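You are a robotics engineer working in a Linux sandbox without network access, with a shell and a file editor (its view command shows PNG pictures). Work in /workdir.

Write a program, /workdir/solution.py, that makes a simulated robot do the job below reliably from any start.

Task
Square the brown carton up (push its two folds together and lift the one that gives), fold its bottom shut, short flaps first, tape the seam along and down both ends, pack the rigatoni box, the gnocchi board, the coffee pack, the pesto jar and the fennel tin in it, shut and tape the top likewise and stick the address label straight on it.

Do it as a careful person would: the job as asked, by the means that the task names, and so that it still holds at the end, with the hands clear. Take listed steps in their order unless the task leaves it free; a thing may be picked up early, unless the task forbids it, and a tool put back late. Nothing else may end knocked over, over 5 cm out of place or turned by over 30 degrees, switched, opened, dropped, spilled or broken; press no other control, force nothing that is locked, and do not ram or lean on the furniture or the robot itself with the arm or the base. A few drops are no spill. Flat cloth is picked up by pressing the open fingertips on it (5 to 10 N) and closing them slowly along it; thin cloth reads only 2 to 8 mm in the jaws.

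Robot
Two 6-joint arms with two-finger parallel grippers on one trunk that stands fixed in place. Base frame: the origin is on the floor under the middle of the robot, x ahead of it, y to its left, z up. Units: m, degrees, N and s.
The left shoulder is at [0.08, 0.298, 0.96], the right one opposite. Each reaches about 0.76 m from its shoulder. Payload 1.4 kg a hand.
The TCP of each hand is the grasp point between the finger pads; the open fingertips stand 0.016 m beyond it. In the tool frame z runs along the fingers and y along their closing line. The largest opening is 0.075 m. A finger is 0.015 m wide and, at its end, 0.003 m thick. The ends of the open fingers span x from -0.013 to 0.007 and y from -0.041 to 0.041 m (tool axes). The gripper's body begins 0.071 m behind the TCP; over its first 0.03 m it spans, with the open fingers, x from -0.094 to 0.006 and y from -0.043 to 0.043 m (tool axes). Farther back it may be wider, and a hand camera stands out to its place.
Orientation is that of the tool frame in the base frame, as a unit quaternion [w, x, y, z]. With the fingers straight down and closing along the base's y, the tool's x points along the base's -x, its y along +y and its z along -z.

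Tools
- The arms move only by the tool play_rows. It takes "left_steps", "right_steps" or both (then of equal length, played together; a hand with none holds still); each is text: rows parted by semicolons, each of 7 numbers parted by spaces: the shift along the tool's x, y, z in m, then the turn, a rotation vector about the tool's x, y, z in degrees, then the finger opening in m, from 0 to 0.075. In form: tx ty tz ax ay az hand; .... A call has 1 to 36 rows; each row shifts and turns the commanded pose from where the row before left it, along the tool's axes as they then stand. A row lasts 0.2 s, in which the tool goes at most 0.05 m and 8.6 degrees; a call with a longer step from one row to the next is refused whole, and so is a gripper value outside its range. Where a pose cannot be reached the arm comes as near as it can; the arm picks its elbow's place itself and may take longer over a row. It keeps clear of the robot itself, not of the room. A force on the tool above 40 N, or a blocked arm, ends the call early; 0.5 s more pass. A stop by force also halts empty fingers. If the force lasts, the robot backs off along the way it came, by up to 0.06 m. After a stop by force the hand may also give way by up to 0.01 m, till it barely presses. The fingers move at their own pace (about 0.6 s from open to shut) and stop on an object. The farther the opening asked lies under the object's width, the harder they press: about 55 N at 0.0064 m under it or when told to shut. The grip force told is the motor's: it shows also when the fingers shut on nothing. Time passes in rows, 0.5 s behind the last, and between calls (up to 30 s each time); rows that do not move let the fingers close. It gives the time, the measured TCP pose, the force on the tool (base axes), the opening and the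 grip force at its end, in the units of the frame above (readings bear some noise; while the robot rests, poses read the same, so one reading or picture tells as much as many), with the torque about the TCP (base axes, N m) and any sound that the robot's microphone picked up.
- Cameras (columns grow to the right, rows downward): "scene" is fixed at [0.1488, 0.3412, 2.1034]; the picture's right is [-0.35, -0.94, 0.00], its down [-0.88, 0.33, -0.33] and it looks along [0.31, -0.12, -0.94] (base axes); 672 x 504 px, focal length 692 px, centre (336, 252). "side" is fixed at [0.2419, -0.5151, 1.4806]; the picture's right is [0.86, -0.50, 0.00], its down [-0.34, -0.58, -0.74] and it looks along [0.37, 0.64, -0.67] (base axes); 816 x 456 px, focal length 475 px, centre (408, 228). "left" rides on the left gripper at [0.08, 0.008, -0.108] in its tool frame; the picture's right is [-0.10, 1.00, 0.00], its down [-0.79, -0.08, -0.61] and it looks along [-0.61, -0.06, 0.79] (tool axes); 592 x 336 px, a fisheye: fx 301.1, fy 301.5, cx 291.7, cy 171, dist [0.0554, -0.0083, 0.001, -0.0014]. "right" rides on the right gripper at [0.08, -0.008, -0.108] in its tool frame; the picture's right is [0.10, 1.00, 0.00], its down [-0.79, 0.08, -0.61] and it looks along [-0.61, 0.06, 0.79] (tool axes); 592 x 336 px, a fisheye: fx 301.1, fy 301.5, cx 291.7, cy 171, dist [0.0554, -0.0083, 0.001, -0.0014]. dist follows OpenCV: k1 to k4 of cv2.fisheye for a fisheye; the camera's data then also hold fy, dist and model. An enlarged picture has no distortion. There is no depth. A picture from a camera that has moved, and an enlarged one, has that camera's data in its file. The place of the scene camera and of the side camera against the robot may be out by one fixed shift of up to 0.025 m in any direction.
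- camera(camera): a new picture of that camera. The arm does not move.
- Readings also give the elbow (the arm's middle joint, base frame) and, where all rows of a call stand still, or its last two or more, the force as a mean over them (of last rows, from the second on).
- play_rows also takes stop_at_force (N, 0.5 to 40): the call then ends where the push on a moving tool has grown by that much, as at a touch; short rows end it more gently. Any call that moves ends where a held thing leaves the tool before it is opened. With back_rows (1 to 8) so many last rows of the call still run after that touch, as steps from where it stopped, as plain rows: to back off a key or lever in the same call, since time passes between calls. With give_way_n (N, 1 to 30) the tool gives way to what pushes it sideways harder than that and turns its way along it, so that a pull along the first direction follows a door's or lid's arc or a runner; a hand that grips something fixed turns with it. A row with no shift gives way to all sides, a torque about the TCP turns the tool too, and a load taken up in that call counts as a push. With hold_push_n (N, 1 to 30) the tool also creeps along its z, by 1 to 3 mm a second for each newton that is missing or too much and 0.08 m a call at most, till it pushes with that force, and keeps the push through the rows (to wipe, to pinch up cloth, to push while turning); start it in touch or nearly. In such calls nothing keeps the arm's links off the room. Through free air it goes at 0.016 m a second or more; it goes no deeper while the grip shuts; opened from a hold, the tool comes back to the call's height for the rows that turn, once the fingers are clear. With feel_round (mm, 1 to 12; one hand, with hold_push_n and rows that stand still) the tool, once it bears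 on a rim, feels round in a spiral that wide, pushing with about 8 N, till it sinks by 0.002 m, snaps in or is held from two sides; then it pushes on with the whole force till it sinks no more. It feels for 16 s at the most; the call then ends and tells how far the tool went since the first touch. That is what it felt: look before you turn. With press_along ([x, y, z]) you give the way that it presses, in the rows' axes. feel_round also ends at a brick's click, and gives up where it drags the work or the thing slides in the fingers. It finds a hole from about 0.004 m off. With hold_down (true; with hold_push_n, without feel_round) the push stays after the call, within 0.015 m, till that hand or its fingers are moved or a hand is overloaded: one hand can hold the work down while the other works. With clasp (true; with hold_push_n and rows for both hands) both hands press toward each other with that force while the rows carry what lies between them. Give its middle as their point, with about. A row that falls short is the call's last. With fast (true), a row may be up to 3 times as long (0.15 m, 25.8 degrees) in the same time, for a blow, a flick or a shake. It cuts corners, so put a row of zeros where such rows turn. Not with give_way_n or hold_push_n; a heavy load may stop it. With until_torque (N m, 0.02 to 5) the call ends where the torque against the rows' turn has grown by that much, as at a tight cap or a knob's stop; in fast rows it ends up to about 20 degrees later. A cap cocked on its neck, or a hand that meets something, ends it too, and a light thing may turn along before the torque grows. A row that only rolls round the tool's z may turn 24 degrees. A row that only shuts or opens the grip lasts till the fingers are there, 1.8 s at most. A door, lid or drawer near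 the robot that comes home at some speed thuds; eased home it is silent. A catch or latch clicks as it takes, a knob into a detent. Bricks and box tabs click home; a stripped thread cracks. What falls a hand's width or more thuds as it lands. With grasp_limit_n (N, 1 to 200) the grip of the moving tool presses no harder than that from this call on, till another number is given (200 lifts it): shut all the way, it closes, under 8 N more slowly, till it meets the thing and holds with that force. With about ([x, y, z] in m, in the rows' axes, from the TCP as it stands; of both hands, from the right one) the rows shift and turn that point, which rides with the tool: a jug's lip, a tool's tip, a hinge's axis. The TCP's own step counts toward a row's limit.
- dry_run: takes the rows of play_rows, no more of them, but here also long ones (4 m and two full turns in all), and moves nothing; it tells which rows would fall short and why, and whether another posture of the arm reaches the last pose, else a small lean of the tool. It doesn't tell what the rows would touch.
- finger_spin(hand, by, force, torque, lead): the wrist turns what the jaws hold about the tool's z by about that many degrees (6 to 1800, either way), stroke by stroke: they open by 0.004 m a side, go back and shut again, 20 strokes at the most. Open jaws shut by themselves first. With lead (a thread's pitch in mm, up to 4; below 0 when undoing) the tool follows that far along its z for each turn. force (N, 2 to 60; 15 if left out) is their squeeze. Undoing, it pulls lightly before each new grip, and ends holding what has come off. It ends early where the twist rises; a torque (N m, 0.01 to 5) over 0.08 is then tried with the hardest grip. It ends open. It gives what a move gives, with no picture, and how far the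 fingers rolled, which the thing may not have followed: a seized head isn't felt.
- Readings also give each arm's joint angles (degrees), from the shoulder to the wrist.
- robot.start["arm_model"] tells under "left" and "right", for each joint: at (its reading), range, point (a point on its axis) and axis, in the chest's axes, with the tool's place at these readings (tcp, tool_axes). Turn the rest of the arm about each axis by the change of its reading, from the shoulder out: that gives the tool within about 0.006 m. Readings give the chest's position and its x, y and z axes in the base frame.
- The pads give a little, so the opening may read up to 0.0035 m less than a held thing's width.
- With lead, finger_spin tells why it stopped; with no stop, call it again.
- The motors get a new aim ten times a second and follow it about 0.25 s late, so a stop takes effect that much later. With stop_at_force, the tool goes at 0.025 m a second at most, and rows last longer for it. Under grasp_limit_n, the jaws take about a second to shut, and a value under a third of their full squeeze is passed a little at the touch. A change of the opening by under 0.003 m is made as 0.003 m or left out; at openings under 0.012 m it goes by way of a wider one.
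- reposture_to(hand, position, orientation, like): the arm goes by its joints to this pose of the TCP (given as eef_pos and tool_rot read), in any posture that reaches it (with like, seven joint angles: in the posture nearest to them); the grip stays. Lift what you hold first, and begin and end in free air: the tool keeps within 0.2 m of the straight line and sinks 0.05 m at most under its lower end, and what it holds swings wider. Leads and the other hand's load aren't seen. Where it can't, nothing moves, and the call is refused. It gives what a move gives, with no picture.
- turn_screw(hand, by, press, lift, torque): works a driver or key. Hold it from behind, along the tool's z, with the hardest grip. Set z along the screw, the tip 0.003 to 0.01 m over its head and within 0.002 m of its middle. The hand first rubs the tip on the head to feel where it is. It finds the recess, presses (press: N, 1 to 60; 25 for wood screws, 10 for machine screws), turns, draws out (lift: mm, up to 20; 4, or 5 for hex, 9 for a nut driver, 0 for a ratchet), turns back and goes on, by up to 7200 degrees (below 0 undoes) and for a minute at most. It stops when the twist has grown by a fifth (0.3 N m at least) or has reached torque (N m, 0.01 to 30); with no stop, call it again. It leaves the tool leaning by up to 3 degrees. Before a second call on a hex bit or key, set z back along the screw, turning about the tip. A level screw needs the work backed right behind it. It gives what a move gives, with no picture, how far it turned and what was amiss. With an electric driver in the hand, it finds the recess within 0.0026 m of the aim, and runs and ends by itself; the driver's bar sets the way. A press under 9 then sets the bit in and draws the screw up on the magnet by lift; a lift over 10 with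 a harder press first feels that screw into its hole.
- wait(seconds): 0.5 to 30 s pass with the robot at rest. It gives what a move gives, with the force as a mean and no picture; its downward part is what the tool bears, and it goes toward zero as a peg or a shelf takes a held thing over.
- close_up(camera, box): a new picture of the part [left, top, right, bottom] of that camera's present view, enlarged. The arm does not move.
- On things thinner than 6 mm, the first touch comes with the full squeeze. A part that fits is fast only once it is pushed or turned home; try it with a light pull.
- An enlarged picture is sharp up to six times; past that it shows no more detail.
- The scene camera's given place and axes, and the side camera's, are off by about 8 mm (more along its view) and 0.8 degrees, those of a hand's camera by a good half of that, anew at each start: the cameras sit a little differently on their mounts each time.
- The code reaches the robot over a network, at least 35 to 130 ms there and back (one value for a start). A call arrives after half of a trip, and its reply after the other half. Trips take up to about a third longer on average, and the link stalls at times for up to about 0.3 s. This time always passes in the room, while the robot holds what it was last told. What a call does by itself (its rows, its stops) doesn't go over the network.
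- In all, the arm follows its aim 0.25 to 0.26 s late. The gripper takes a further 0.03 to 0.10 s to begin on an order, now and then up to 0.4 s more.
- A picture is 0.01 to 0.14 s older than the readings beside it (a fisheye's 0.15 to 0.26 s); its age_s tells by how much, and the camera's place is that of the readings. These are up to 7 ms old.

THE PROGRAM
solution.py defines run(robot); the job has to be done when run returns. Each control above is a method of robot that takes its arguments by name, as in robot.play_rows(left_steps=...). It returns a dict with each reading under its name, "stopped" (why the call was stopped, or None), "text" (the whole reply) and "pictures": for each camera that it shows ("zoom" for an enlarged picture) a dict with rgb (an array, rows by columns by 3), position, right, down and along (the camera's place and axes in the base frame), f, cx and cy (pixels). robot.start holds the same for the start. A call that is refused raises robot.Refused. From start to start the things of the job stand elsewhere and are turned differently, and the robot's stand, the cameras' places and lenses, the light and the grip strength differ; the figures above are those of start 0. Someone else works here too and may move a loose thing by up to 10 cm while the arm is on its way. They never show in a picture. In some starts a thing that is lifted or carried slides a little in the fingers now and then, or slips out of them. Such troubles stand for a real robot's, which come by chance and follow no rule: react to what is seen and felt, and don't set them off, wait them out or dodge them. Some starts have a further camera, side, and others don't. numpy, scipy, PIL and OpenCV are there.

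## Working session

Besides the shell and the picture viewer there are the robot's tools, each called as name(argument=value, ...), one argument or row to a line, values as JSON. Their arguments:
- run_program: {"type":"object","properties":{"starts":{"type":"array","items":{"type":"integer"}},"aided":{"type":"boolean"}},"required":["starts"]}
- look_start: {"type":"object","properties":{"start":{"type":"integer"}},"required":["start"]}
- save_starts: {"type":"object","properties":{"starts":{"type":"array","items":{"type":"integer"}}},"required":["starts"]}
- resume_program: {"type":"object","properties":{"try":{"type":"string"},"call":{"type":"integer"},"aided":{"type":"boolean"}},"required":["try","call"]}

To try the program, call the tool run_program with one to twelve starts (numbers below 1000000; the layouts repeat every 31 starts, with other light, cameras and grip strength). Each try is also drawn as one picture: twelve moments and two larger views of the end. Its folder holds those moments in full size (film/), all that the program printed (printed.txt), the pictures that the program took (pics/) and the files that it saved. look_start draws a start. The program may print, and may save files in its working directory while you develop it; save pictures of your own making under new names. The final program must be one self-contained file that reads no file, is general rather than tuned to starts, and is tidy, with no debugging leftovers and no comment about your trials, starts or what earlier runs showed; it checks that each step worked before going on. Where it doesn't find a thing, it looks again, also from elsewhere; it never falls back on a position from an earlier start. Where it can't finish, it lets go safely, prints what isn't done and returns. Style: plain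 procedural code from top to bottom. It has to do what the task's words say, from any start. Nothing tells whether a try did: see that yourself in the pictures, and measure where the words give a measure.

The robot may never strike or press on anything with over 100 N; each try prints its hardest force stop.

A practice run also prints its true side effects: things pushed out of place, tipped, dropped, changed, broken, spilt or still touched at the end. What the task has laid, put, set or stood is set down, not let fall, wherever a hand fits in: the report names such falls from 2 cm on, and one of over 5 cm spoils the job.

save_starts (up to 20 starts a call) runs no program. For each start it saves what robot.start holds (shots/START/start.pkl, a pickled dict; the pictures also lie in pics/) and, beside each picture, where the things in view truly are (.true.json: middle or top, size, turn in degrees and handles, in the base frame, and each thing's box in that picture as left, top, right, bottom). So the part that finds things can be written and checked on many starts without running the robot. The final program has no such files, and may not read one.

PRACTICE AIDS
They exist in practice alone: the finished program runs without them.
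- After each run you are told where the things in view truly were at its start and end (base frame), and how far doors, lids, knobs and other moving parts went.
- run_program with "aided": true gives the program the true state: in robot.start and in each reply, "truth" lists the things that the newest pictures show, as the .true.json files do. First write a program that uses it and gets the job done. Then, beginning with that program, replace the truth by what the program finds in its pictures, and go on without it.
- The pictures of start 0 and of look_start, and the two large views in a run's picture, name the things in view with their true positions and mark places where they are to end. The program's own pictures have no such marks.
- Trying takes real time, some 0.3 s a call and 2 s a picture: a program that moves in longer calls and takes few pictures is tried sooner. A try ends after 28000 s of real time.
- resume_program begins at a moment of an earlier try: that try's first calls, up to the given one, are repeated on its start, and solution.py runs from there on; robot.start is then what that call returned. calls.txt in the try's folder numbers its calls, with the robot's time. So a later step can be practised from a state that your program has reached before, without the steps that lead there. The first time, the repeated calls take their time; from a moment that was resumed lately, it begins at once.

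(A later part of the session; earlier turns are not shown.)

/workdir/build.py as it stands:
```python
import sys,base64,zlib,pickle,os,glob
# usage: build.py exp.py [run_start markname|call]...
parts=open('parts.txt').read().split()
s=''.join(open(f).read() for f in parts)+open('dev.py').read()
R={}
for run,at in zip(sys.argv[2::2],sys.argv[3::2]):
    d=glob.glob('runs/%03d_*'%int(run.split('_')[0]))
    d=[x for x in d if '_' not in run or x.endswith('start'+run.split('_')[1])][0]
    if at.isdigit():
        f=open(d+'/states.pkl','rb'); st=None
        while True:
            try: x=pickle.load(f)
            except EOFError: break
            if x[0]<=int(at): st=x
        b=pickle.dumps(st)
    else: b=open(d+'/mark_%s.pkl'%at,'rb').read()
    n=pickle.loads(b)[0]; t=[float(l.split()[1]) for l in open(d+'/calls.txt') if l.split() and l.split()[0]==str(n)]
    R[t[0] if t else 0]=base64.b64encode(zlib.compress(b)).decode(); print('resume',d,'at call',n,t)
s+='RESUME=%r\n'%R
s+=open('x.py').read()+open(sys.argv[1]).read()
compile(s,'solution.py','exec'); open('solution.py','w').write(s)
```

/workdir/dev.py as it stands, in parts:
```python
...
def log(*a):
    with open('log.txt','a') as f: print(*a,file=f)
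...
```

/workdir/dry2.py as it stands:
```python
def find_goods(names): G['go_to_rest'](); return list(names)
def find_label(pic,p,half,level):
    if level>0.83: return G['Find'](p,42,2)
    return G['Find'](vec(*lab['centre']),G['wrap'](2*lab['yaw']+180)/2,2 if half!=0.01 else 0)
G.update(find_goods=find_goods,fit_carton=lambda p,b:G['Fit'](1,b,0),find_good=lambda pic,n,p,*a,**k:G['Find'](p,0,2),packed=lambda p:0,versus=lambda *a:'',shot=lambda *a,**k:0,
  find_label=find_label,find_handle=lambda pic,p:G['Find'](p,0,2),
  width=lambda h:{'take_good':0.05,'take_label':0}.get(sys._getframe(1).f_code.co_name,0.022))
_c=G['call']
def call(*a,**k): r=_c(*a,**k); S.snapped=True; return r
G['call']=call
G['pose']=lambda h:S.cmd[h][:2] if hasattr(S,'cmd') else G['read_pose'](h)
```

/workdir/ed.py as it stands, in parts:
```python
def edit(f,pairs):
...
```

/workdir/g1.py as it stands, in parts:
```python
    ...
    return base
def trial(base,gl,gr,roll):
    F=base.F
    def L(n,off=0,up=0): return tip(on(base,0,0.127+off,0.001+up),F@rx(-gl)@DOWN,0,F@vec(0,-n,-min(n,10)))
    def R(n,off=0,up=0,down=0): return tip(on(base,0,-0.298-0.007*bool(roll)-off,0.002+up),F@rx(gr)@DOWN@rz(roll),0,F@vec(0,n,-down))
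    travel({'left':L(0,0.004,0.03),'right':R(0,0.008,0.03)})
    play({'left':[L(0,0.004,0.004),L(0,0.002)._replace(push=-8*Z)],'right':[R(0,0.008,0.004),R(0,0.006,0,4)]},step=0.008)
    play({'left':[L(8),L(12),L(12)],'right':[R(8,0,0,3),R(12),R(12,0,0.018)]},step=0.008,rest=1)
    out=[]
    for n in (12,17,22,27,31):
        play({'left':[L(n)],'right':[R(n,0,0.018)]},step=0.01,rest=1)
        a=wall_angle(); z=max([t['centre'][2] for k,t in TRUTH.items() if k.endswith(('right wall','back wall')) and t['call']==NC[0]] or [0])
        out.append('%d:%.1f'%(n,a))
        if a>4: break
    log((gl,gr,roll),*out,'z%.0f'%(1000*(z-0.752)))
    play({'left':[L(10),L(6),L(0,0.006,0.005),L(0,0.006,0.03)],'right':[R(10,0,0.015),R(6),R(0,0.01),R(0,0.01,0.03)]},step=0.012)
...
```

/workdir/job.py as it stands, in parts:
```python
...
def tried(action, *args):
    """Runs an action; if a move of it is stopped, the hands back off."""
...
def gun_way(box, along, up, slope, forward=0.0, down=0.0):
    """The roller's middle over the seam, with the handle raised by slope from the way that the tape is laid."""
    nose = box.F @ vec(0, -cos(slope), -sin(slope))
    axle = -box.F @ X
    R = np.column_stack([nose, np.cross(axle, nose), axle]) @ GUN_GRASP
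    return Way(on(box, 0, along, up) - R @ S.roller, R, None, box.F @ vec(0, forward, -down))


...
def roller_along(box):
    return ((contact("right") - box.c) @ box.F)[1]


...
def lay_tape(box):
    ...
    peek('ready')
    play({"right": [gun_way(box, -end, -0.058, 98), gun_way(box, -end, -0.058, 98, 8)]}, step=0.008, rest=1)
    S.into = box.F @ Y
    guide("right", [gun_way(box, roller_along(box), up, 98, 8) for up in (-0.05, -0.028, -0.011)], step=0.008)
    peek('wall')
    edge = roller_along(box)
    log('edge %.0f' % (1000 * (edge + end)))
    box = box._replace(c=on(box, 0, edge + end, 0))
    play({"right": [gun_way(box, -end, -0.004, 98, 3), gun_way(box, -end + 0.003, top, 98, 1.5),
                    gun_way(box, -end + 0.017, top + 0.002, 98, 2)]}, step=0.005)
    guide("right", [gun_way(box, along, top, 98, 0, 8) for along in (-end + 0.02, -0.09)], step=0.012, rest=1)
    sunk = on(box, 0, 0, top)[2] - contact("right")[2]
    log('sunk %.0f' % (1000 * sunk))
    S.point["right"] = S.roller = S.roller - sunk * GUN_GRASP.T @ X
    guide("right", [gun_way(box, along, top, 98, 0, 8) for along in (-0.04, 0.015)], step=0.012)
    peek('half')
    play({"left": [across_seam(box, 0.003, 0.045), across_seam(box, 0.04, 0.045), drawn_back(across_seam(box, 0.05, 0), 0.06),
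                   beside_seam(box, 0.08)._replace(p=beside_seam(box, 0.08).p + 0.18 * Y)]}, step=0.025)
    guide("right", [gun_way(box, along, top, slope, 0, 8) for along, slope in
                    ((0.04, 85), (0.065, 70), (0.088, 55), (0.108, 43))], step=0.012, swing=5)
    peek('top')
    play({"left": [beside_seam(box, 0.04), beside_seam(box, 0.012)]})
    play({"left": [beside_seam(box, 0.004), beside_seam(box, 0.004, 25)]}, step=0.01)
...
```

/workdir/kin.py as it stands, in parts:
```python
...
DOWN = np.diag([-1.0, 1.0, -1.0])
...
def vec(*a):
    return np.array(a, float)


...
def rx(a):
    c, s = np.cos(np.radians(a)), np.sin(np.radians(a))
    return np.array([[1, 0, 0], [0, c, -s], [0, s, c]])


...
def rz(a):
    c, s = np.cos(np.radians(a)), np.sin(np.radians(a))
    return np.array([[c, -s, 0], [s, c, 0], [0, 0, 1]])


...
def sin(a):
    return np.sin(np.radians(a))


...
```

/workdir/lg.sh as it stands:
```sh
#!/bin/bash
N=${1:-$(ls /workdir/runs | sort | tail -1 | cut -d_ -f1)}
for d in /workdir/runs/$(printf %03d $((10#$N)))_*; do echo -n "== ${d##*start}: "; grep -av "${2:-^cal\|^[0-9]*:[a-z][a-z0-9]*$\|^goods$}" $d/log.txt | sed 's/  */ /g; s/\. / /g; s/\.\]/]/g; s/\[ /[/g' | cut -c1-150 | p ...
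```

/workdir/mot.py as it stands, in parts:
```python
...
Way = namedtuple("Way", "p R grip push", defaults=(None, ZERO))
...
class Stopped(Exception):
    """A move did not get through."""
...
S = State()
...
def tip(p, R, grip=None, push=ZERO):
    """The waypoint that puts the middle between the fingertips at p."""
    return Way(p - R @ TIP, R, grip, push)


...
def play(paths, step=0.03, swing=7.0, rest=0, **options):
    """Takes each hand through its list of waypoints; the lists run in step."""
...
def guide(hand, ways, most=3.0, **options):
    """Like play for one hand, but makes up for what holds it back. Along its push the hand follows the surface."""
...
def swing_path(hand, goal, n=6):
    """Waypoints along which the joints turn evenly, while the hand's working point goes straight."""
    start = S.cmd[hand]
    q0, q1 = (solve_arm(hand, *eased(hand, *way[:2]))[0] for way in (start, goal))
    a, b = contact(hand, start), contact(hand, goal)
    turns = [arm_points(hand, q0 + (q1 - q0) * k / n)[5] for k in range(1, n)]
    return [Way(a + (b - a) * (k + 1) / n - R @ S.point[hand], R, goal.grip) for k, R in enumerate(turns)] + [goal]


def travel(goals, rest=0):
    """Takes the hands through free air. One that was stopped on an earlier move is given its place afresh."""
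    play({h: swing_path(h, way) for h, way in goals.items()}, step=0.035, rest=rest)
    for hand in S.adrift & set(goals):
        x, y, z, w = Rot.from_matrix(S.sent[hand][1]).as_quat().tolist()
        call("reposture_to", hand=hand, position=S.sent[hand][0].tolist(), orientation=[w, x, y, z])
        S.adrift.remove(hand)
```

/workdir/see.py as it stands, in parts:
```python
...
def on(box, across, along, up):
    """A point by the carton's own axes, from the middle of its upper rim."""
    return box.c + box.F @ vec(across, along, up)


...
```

```bash
cd /workdir && export OMP_NUM_THREADS=1 OPENBLAS_NUM_THREADS=1 && cat ed.py && python3 - <<'E'
from ed import edit
edit('mot.py',[('''    """Waypoints along which the joints turn evenly, while the hand's working point goes straight."""''',
'''    """Waypoints along which the joints turn evenly, while the hand's working point rises early or sinks late."""'''),
('''    return [Way(a + (b - a) * (k + 1) / n - R @ S.point[hand], R, goal.grip) for k, R in enumerate(turns)] + [goal]''',
'''    points = [a + t * (b - a) + t * (1 - t) * abs(b[2] - a[2]) * Z for t in np.arange(1, n) / n]
    return [Way(point - R @ S.point[hand], R, goal.grip) for point, R in zip(points, turns)] + [goal]''')])
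edit('job.py',[(('''    play({"right": [gun_way(box, -end, -0.004, 98, 3), gun_way''','''    sunk = on('''),
'''    for up in np.arange(0.002, 0.04, 0.006):
        play({"right": [gun_way(box, -end + 0.003, up - 0.004, 98, 3), gun_way(box, -end + 0.012, up, 98, 3)]}, step=0.006)
        log('up %.0f %.0f' % (1000 * up, 1000 * (roller_along(box) + end)))
        if roller_along(box) > 0.02 - end:
            break
    else:
        raise Stopped("the roller does not get over the rim")
    play({"right": [gun_way(box, -0.098, max(up, top), 98, 1)]}, step=0.008)
    guide("right", [gun_way(box, along, top, 98, 0, 8) for along in (-0.094, -0.07)], step=0.012, rest=1)
'''),
('for along in (-0.04, 0.015)]','for along in (-0.03, 0.015)]')])
E
sed -n '/box = box._replace(c=on(box, 0, edge/,/peek(.half/p' job.py
python3 - <<'E'
s=open('/workdir/g1.py').read()
s=s.replace("def trial(base,gl,gr,roll):","def trial(base,gl,gr,roll,z=0):")
s=s.replace("0.002+up),F@rx(gr)@DOWN@rz(roll),0,F@vec(0,n,-down))","0.002+up+z),F@rx(gr)@DOWN@rz(roll),0,F@vec(0,n,-down*(z==0)))")
s=s.replace("(12,17,22,27,31)","(14,20,26,31)").replace("log((gl,gr,roll)","log((gl,gr,roll,z)")
s=s.replace("    travel({'left':L(0,0.004,0.03)","    if S.cmd['left'].p[2]>0.9: travel({'left':L(0,0.004,0.1),'right':R(0,0.008,0.1)})\n    travel({'left':L(0,0.004,0.03)")
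import re
s=re.sub(r"for v in \(\(.*\)\):","for v in ((17,0,0),(17,20,90),(17,32,90),(17,44,90),(17,0,90),(17,-12,0),(17,25,0,0.005),(17,25,0,0.002),(10,0,0)):",s)
open('/workdir/g1.py','w').write(s)
E
python3 build.py g1.py
```

```text
def edit(f,pairs):
    s=open(f).read()
    for a,b in pairs:
        if isinstance(a,tuple):
            i=s.index(a[0]); j=s.index(a[1],i) if a[1] else len(s); s=s[:i]+b+s[j:]
        else:
            assert s.count(a)==1,(f,a,s.count(a)); s=s.replace(a,b)
    open(f,'w').write(s)
    box = box._replace(c=on(box, 0, edge + end, 0))
    for up in np.arange(0.002, 0.04, 0.006):
        play({"right": [gun_way(box, -end + 0.003, up - 0.004, 98, 3), gun_way(box, -end + 0.012, up, 98, 3)]}, step=0.006)
        log('up %.0f %.0f' % (1000 * up, 1000 * (roller_along(box) + end)))
        if roller_along(box) > 0.02 - end:
            break
    else:
        raise Stopped("the roller does not get over the rim")
    play({"right": [gun_way(box, -0.098, max(up, top), 98, 1)]}, step=0.008)
    guide("right", [gun_way(box, along, top, 98, 0, 8) for along in (-0.094, -0.07)], step=0.012, rest=1)
    sunk = on(box, 0, 0, top)[2] - contact("right")[2]
    log('sunk %.0f' % (1000 * sunk))
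    S.point["right"] = S.roller = S.roller - sunk * GUN_GRASP.T @ X
    guide("right", [gun_way(box, along, top, 98, 0, 8) for along in (-0.03, 0.015)], step=0.012)
    peek('half')
```

run_program(
  starts=[0,5,14],
  aided=true,
)

```text
start 0: the program ran to its end; ended at 354 s after 181 calls; force stops 4, the hardest at 46 N; side effects: pp gun was pushed out of place; picture: runs/057_start0/film.png
truly, at the start (base frame, m): brown carton middle [0.51, 0.055, 0.742], turned -90.0 degrees; rigatoni box middle [0.392, 0.335, 0.761], turned -127.0 degrees; brown carton inside top [0.46, 0.055, 0.828], turned -90.0 degrees; gnocchi board middle [0.677, 0.38, 0.748], turned -179.0 degrees; coffee pack middle [0.508, 0.471, 0.76], turned 57.0 degrees; pesto jar middle [0.547, 0.235, 0.766], turned -143.0 degrees; fennel tin middle [0.698, 0.462, 0.76], turned 166.0 degrees; address label middle [0.735, -0.2, 0.815], turned -90.0 degrees; brown carton front bottom flap middle [0.411, 0.055, 0.742], turned to 0.0 degrees (shut 90.0, open 0.0); brown carton back bottom flap middle [0.411, -0.115, 0.752], turned to 0.0 degrees (shut 90.0, open 0.0); brown carton left bottom flap middle [0.415, 0.09, 0.749], turned to 0.0 degrees (shut 90.0, open 0.0); brown carton right bottom flap middle [0.415, -0.15, 0.745], turned to -0.0 degrees (shut 90.0, open 0.0); brown carton back wall middle [0.51, -0.115, 0.752], turned to 178.0 degrees (shut 90.0, open 0.0); brown carton left wall middle [0.51, 0.09, 0.749], turned to 2.0 degrees (shut 90.0, open 0.0); brown carton right wall middle [0.51, -0.15, 0.745], turned to 2.0 degrees (shut 90.0, open 0.0); brown carton front top flap middle [0.609, 0.055, 0.742], turned to 0.0 degrees (shut 90.0, open 0.0)
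truly, at the end (base frame, m): rigatoni box middle [0.392, 0.335, 0.761], turned -127.0 degrees; brown carton inside top [0.471, -0.135, 0.83], turned -77.0 degrees; gnocchi board middle [0.677, 0.38, 0.748], turned -179.0 degrees; coffee pack middle [0.508, 0.471, 0.76], turned 57.0 degrees; pesto jar middle [0.546, 0.238, 0.766], turned -144.0 degrees; fennel tin middle [0.698, 0.462, 0.76], turned 166.0 degrees; address label middle [0.735, -0.2, 0.815], turned -90.0 degrees; red tape gun middle [0.562, -0.442, 0.769], turned -38.0 degrees; brown carton right wall middle [0.564, -0.324, 0.744], turned to 2.0 degrees (shut 90.0, open 0.0); brown carton back wall middle [0.557, -0.289, 0.751], turned to 178.0 degrees (shut 90.0, open 0.0); brown carton right bottom flap middle [0.472, -0.344, 0.744], turned to -0.1 degrees (shut 90.0, open 0.0); brown carton back bottom flap middle [0.46, -0.311, 0.751], turned to 0.4 degrees (shut 90.0, open 0.0); brown carton left wall middle [0.511, -0.089, 0.75], turned to 2.0 degrees (shut 90.0, open 0.0); brown carton right top flap middle [0.657, -0.302, 0.744], turned to 0.1 degrees (shut 90.0, open 0.0); brown carton back top flap middle [0.653, -0.267, 0.751], turned to 0.2 degrees (shut 90.0, open 0.0); brown carton left bottom flap middle [0.419, -0.11, 0.75], turned to 0.3 degrees (shut 90.0, open 0.0)
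truly, parts that move: brown carton front bottom flap turns from 90 (shut) to 0 (open) degrees: 0 at the start, 0 to 0 on the way, 0 at the end; brown carton back bottom flap turns from 90 (shut) to 0 (open) degrees: 0 at the start, 0 to 0.4 on the way, 0.4 at the end; brown carton left bottom flap turns from 90 (shut) to 0 (open) degrees: 0 at the start, 0 to 0.4 on the way, 0.3 at the end; brown carton right bottom flap turns from 90 (shut) to 0 (open) degrees: -0 at the start, -0.1 to -0 on the way, -0.1 at the end; brown carton back wall turns from 90 (shut) to 0 (open) degrees: 178 at the start, 178 to 178 on the way, 178 at the end; brown carton left wall turns from 90 (shut) to 0 (open) degrees: 2 at the start, 2 to 2 on the way, 2 at the end; brown carton right wall turns from 90 (shut) to 0 (open) degrees: 2 at the start, 2 to 2 on the way, 2 at the end; brown carton front top flap turns from 90 (shut) to 0 (open) degrees: 0 at the start, 0 to 0.1 on the way, 0.1 at the end
Stopped: out of reach
Stopped: out of reach
Stopped: out of reach
Stopped: out of reach
Stopped: stopped in row 6 (right hand): the force on the tool passed its limit at 43 N (the readings are from after the stop); the commanded pose is now the measured one
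Stopped: stopped in row 6 (right hand): the force on the tool passed its limit at 42 N (the readings are from after the stop); the commanded pose is now the measured one
Stopped: out of reach
Stopped: stopped in row 6 (right hand): the force on the tool passed its limit at 42 N (the readings are from after the stop); the commanded pose is now the measured one
Stopped: stopped in row 6 (right hand): the force on the tool passed its limit at 46 N (the readings are from after the stop); the commanded pose is now the measured one

start 5: the program ran to its end; ended at 431 s after 205 calls; force stops 0; side effects: pp gun was pushed out of place; picture: runs/057_start5/film.png
truly, at the start (base frame, m): brown carton middle [0.411, -0.04, 0.742], turned -81.0 degrees; rigatoni box middle [0.316, 0.289, 0.761], turned 110.0 degrees; brown carton inside top [0.362, -0.048, 0.828], turned -81.0 degrees; gnocchi board middle [0.551, 0.234, 0.748], turned 78.0 degrees; coffee pack middle [0.479, 0.403, 0.76], turned 135.0 degrees; pesto jar middle [0.35, 0.148, 0.766], turned -111.0 degrees; fennel tin middle [0.453, 0.223, 0.76], turned -18.0 degrees; address label middle [0.717, -0.269, 0.815], turned -60.0 degrees; brown carton front bottom flap middle [0.313, -0.055, 0.742], turned to 0.0 degrees (shut 90.0, open 0.0); brown carton left bottom flap middle [0.312, -0.02, 0.749], turned to 0.0 degrees (shut 90.0, open 0.0); brown carton back bottom flap middle [0.339, -0.223, 0.752], turned to 0.0 degrees (shut 90.0, open 0.0); brown carton left wall middle [0.405, -0.005, 0.749], turned to 2.0 degrees (shut 90.0, open 0.0); brown carton back wall middle [0.437, -0.208, 0.752], turned to 178.0 degrees (shut 90.0, open 0.0); brown carton front top flap middle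 [0.508, -0.025, 0.742], turned to 0.0 degrees (shut 90.0, open 0.0); brown carton left top flap middle [0.499, 0.009, 0.749], turned to 0.0 degrees (shut 90.0, open 0.0); brown carton back top flap middle [0.534, -0.193, 0.752], turned to 0.0 degrees (shut 90.0, open 0.0)
truly, at the end (base frame, m): rigatoni box middle [0.316, 0.289, 0.761], turned 110.0 degrees; brown carton inside top [0.379, -0.248, 0.845], turned -98.0 degrees; gnocchi board middle [0.551, 0.234, 0.748], turned 78.0 degrees; coffee pack middle [0.479, 0.403, 0.76], turned 135.0 degrees; pesto jar middle [0.35, 0.148, 0.766], turned -111.0 degrees; fennel tin middle [0.453, 0.223, 0.76], turned -18.0 degrees; address label middle [0.717, -0.269, 0.815], turned -60.0 degrees; brown carton left wall middle [0.431, -0.232, 0.761], turned to 2.0 degrees (shut 90.0, open 0.0); brown carton left bottom flap middle [0.337, -0.219, 0.761], turned to 0.3 degrees (shut 90.0, open 0.0); brown carton front bottom flap middle [0.328, -0.254, 0.759], turned to -0.2 degrees (shut 90.0, open 0.0); brown carton left top flap middle [0.525, -0.245, 0.761], turned to -0.4 degrees (shut 90.0, open 0.0); brown carton front top flap middle [0.524, -0.281, 0.759], turned to -0.3 degrees (shut 90.0, open 0.0); brown carton back wall middle [0.403, -0.432, 0.794], turned to 178.0 degrees (shut 90.0, open 0.0); brown carton back bottom flap middle [0.305, -0.419, 0.793], turned to 1.6 degrees (shut 90.0, open 0.0); brown carton back top flap middle [0.501, -0.446, 0.794], turned to -0.0 degrees (shut 90.0, open 0.0); label feeder middle [0.739, -0.256, 0.777], turned -60.0 degrees
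truly, parts that move: brown carton front bottom flap turns from 90 (shut) to 0 (open) degrees: 0 at the start, -0.2 to 1 on the way, -0.2 at the end; brown carton left bottom flap turns from 90 (shut) to 0 (open) degrees: 0 at the start, -1 to 0.3 on the way, 0.3 at the end; brown carton back bottom flap turns from 90 (shut) to 0 (open) degrees: 0 at the start, 0 to 1.6 on the way, 1.6 at the end; brown carton left wall turns from 90 (shut) to 0 (open) degrees: 2 at the start, 2 to 2.4 on the way, 2 at the end; brown carton back wall turns from 90 (shut) to 0 (open) degrees: 178 at the start, 177.7 to 178 on the way, 178 at the end; brown carton front top flap turns from 90 (shut) to 0 (open) degrees: 0 at the start, -0.3 to 0.9 on the way, -0.3 at the end; brown carton left top flap turns from 90 (shut) to 0 (open) degrees: 0 at the start, -1 to 0.4 on the way, -0.4 at the end; brown carton back top flap turns from 90 (shut) to 0 (open) degrees: 0 at the start, -0.6 to 5.2 on the way, -0 at the end
Stopped: out of reach
Stopped: out of reach
Stopped: out of reach
Stopped: out of reach
Stopped: out of reach
Stopped: out of reach
Stopped: out of reach
Stopped: out of reach
Stopped: out of reach

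start 14: the program ran to its end; ended at 407 s after 197 calls; force stops 1, the hardest at 40 N; side effects: none; picture: runs/057_start14/film.png
truly, at the start (base frame, m): brown carton middle [0.474, 0.041, 0.742], turned -84.0 degrees; rigatoni box middle [0.462, 0.321, 0.761], turned -91.0 degrees; brown carton inside top [0.425, 0.036, 0.828], turned -84.0 degrees; gnocchi board middle [0.69, 0.194, 0.748], turned -21.0 degrees; coffee pack middle [0.657, 0.316, 0.76], turned -80.0 degrees; pesto jar middle [0.467, 0.461, 0.766], turned -75.0 degrees; fennel tin middle [0.559, 0.473, 0.76], turned 50.0 degrees; address label middle [0.818, -0.253, 0.815], turned -104.0 degrees; brown carton front bottom flap middle [0.376, 0.032, 0.742], turned to 0.0 degrees (shut 90.0, open 0.0); brown carton left bottom flap middle [0.376, 0.067, 0.749], turned to 0.0 degrees (shut 90.0, open 0.0); brown carton back bottom flap middle [0.392, -0.138, 0.752], turned to 0.0 degrees (shut 90.0, open 0.0); brown carton right bottom flap middle [0.4, -0.172, 0.745], turned to -0.0 degrees (shut 90.0, open 0.0); brown carton left wall middle [0.471, 0.076, 0.749], turned to 2.0 degrees (shut 90.0, open 0.0); brown carton back wall middle [0.491, -0.128, 0.752], turned to 178.0 degrees (shut 90.0, open 0.0); brown carton right wall middle [0.494, -0.163, 0.745], turned to 2.0 degrees (shut 90.0, open 0.0); brown carton left top flap middle [0.565, 0.085, 0.749], turned to 0.0 degrees (shut 90.0, open 0.0)
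truly, at the end (base frame, m): brown carton middle [0.467, -0.259, 0.765], turned -90.0 degrees; rigatoni box middle [0.462, 0.321, 0.761], turned -91.0 degrees; brown carton inside top [0.409, -0.248, 0.845], turned -90.0 degrees; gnocchi board middle [0.69, 0.194, 0.748], turned -21.0 degrees; coffee pack middle [0.657, 0.316, 0.76], turned -80.0 degrees; pesto jar middle [0.467, 0.461, 0.766], turned -75.0 degrees; fennel tin middle [0.559, 0.473, 0.76], turned 50.0 degrees; address label middle [0.818, -0.253, 0.815], turned -104.0 degrees; brown carton left wall middle [0.466, -0.223, 0.767], turned to 2.0 degrees (shut 90.0, open 0.0); brown carton left top flap middle [0.561, -0.222, 0.776], turned to 1.1 degrees (shut 90.0, open 0.0); brown carton left bottom flap middle [0.372, -0.224, 0.758], turned to -0.5 degrees (shut 90.0, open 0.0); brown carton front top flap middle [0.565, -0.258, 0.774], turned to -0.9 degrees (shut 90.0, open 0.0); brown carton front bottom flap middle [0.369, -0.26, 0.756], turned to 0.9 degrees (shut 90.0, open 0.0); brown carton back wall middle [0.466, -0.426, 0.796], turned to 178.0 degrees (shut 90.0, open 0.0); brown carton back top flap middle [0.564, -0.425, 0.807], turned to -1.1 degrees (shut 90.0, open 0.0); brown carton back bottom flap middle [0.367, -0.427, 0.785], turned to 1.0 degrees (shut 90.0, open 0.0)
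truly, parts that move: brown carton front bottom flap turns from 90 (shut) to 0 (open) degrees: 0 at the start, 0 to 1.3 on the way, 0.9 at the end; brown carton left bottom flap turns from 90 (shut) to 0 (open) degrees: 0 at the start, -1 to 0 on the way, -0.5 at the end; brown carton back bottom flap turns from 90 (shut) to 0 (open) degrees: 0 at the start, -0.7 to 1 on the way, 1 at the end; brown carton right bottom flap turns from 90 (shut) to 0 (open) degrees: -0 at the start, -0.4 to 0.6 on the way, -0.4 at the end; brown carton left wall turns from 90 (shut) to 0 (open) degrees: 2 at the start, 2 to 2.4 on the way, 2 at the end; brown carton back wall turns from 90 (shut) to 0 (open) degrees: 178 at the start, 177.6 to 178 on the way, 178 at the end; brown carton right wall turns from 90 (shut) to 0 (open) degrees: 2 at the start, 2 to 2.4 on the way, 2 at the end; brown carton left top flap turns from 90 (shut) to 0 (open) degrees: 0 at the start, -0.2 to 1.1 on the way, 1.1 at the end
Stopped: out of reach
Stopped: out of reach
Stopped: stopped in row 6 (right hand): the force on the tool passed its limit at 40 N (the readings are from after the stop); the commanded pose is now the measured one
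Stopped: out of reach
Stopped: out of reach
Stopped: out of reach
Stopped: out of reach
Stopped: out of reach
Stopped: out of reach
```

```bash
cd /workdir && ./lg.sh | cut -c1-1000
```

```text
== 0: gun 1.38 1.53; <s0 50 66s>; !! 58 right hand out of reach, approached as far as the arm can: row 31 (row 31: the arm is stretched; short by 0.00; 59:STOP rw=2; PRINT 59 Stopped: out of reach; !! 75 right hand out of reach, approached as far as the arm can: row 36 (row 36: the arm is stretched; short by 0.00; 76:STOP rw=2; PRINT 76 Stopped: out of reach; !! 92 right hand out of reach, approached as far as the arm can: row 36 (row 36: the arm is stretched; short by 0.01; 93:STOP rw=2; PRINT 93 Stopped: out of reach; !! 109 right hand out of reach, approached as far as the arm can: row 32 (row 32: the arm is stretched; short by 0.01; 110:STOP rw=2; PRINT 110 Stopped: out of reach; !! 121 stopped in row 6 (right hand): the force on the tool passed its limit at 43 N (the readings are from after the; 122:STOP rw=2; PRINT 122 Stopped: stopped in row 6 (right hand): the force on the tool passed its limit at 43 N (the readings are from after the stop); the commanded; !! 133 stopped in row
== 14: gun 1.43 1.31; <s0 50 64s>; !! 58 right hand out of reach, approached as far as the arm can: row 32 (row 32: the arm is stretched; short by 0.00; 59:STOP rw=2; PRINT 59 Stopped: out of reach; !! 75 right hand out of reach, approached as far as the arm can: row 36 (row 36: the arm is stretched; short by 0.00; 76:STOP rw=2; PRINT 76 Stopped: out of reach; !! 87 stopped in row 6 (right hand): the force on the tool passed its limit at 40 N (the readings are from after the; 88:STOP rw=2; PRINT 88 Stopped: stopped in row 6 (right hand): the force on the tool passed its limit at 40 N (the readings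 are from after the stop); the commanded ; !! 105 right hand out of reach, approached as far as the arm can: row 1 (row 1: the arm is stretched; short by 0.011 ; 106:STOP ; PRINT 106 Stopped: out of reach; !! 122 right hand out of reach, approached as far as the arm can: row 36 (row 36: the arm is stretched; short by 0.00; 123:STOP rw=2; PRINT 123 Stopped: out of reach; !! 139 right hand out o
== 5: gun 1.69 1.23; <s0 50 67s>; !! 59 right hand out of reach, approached as far as the arm can: row 1 (row 1: the arm is stretched; short by 0.005 ; 60:STOP rw=2; PRINT 60 Stopped: out of reach; !! 77 right hand out of reach, approached as far as the arm can: row 2 (row 2: the arm is stretched; short by 0.008 ; 78:STOP rw=2; PRINT 78 Stopped: out of reach; !! 95 right hand out of reach, approached as far as the arm can: row 1 (row 1: the arm is stretched; short by 0.004 ; 96:STOP rw=2; PRINT 96 Stopped: out of reach; !! 112 right hand out of reach, approached as far as the arm can: row 36 (row 36: the arm is stretched; short by 0.00; 113:STOP ; PRINT 113 Stopped: out of reach; !! 130 right hand out of reach, approached as far as the arm can: row 1 (row 1: the arm is stretched; short by 0.006 ; 131:STOP ; PRINT 131 Stopped: out of reach; !! 147 right hand out of reach, approached as far as the arm can: row 36 (row 36: the arm is stretched; short by 0.00; 148:STOP ; PRINT 148 Stopped:
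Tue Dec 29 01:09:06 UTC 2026
```

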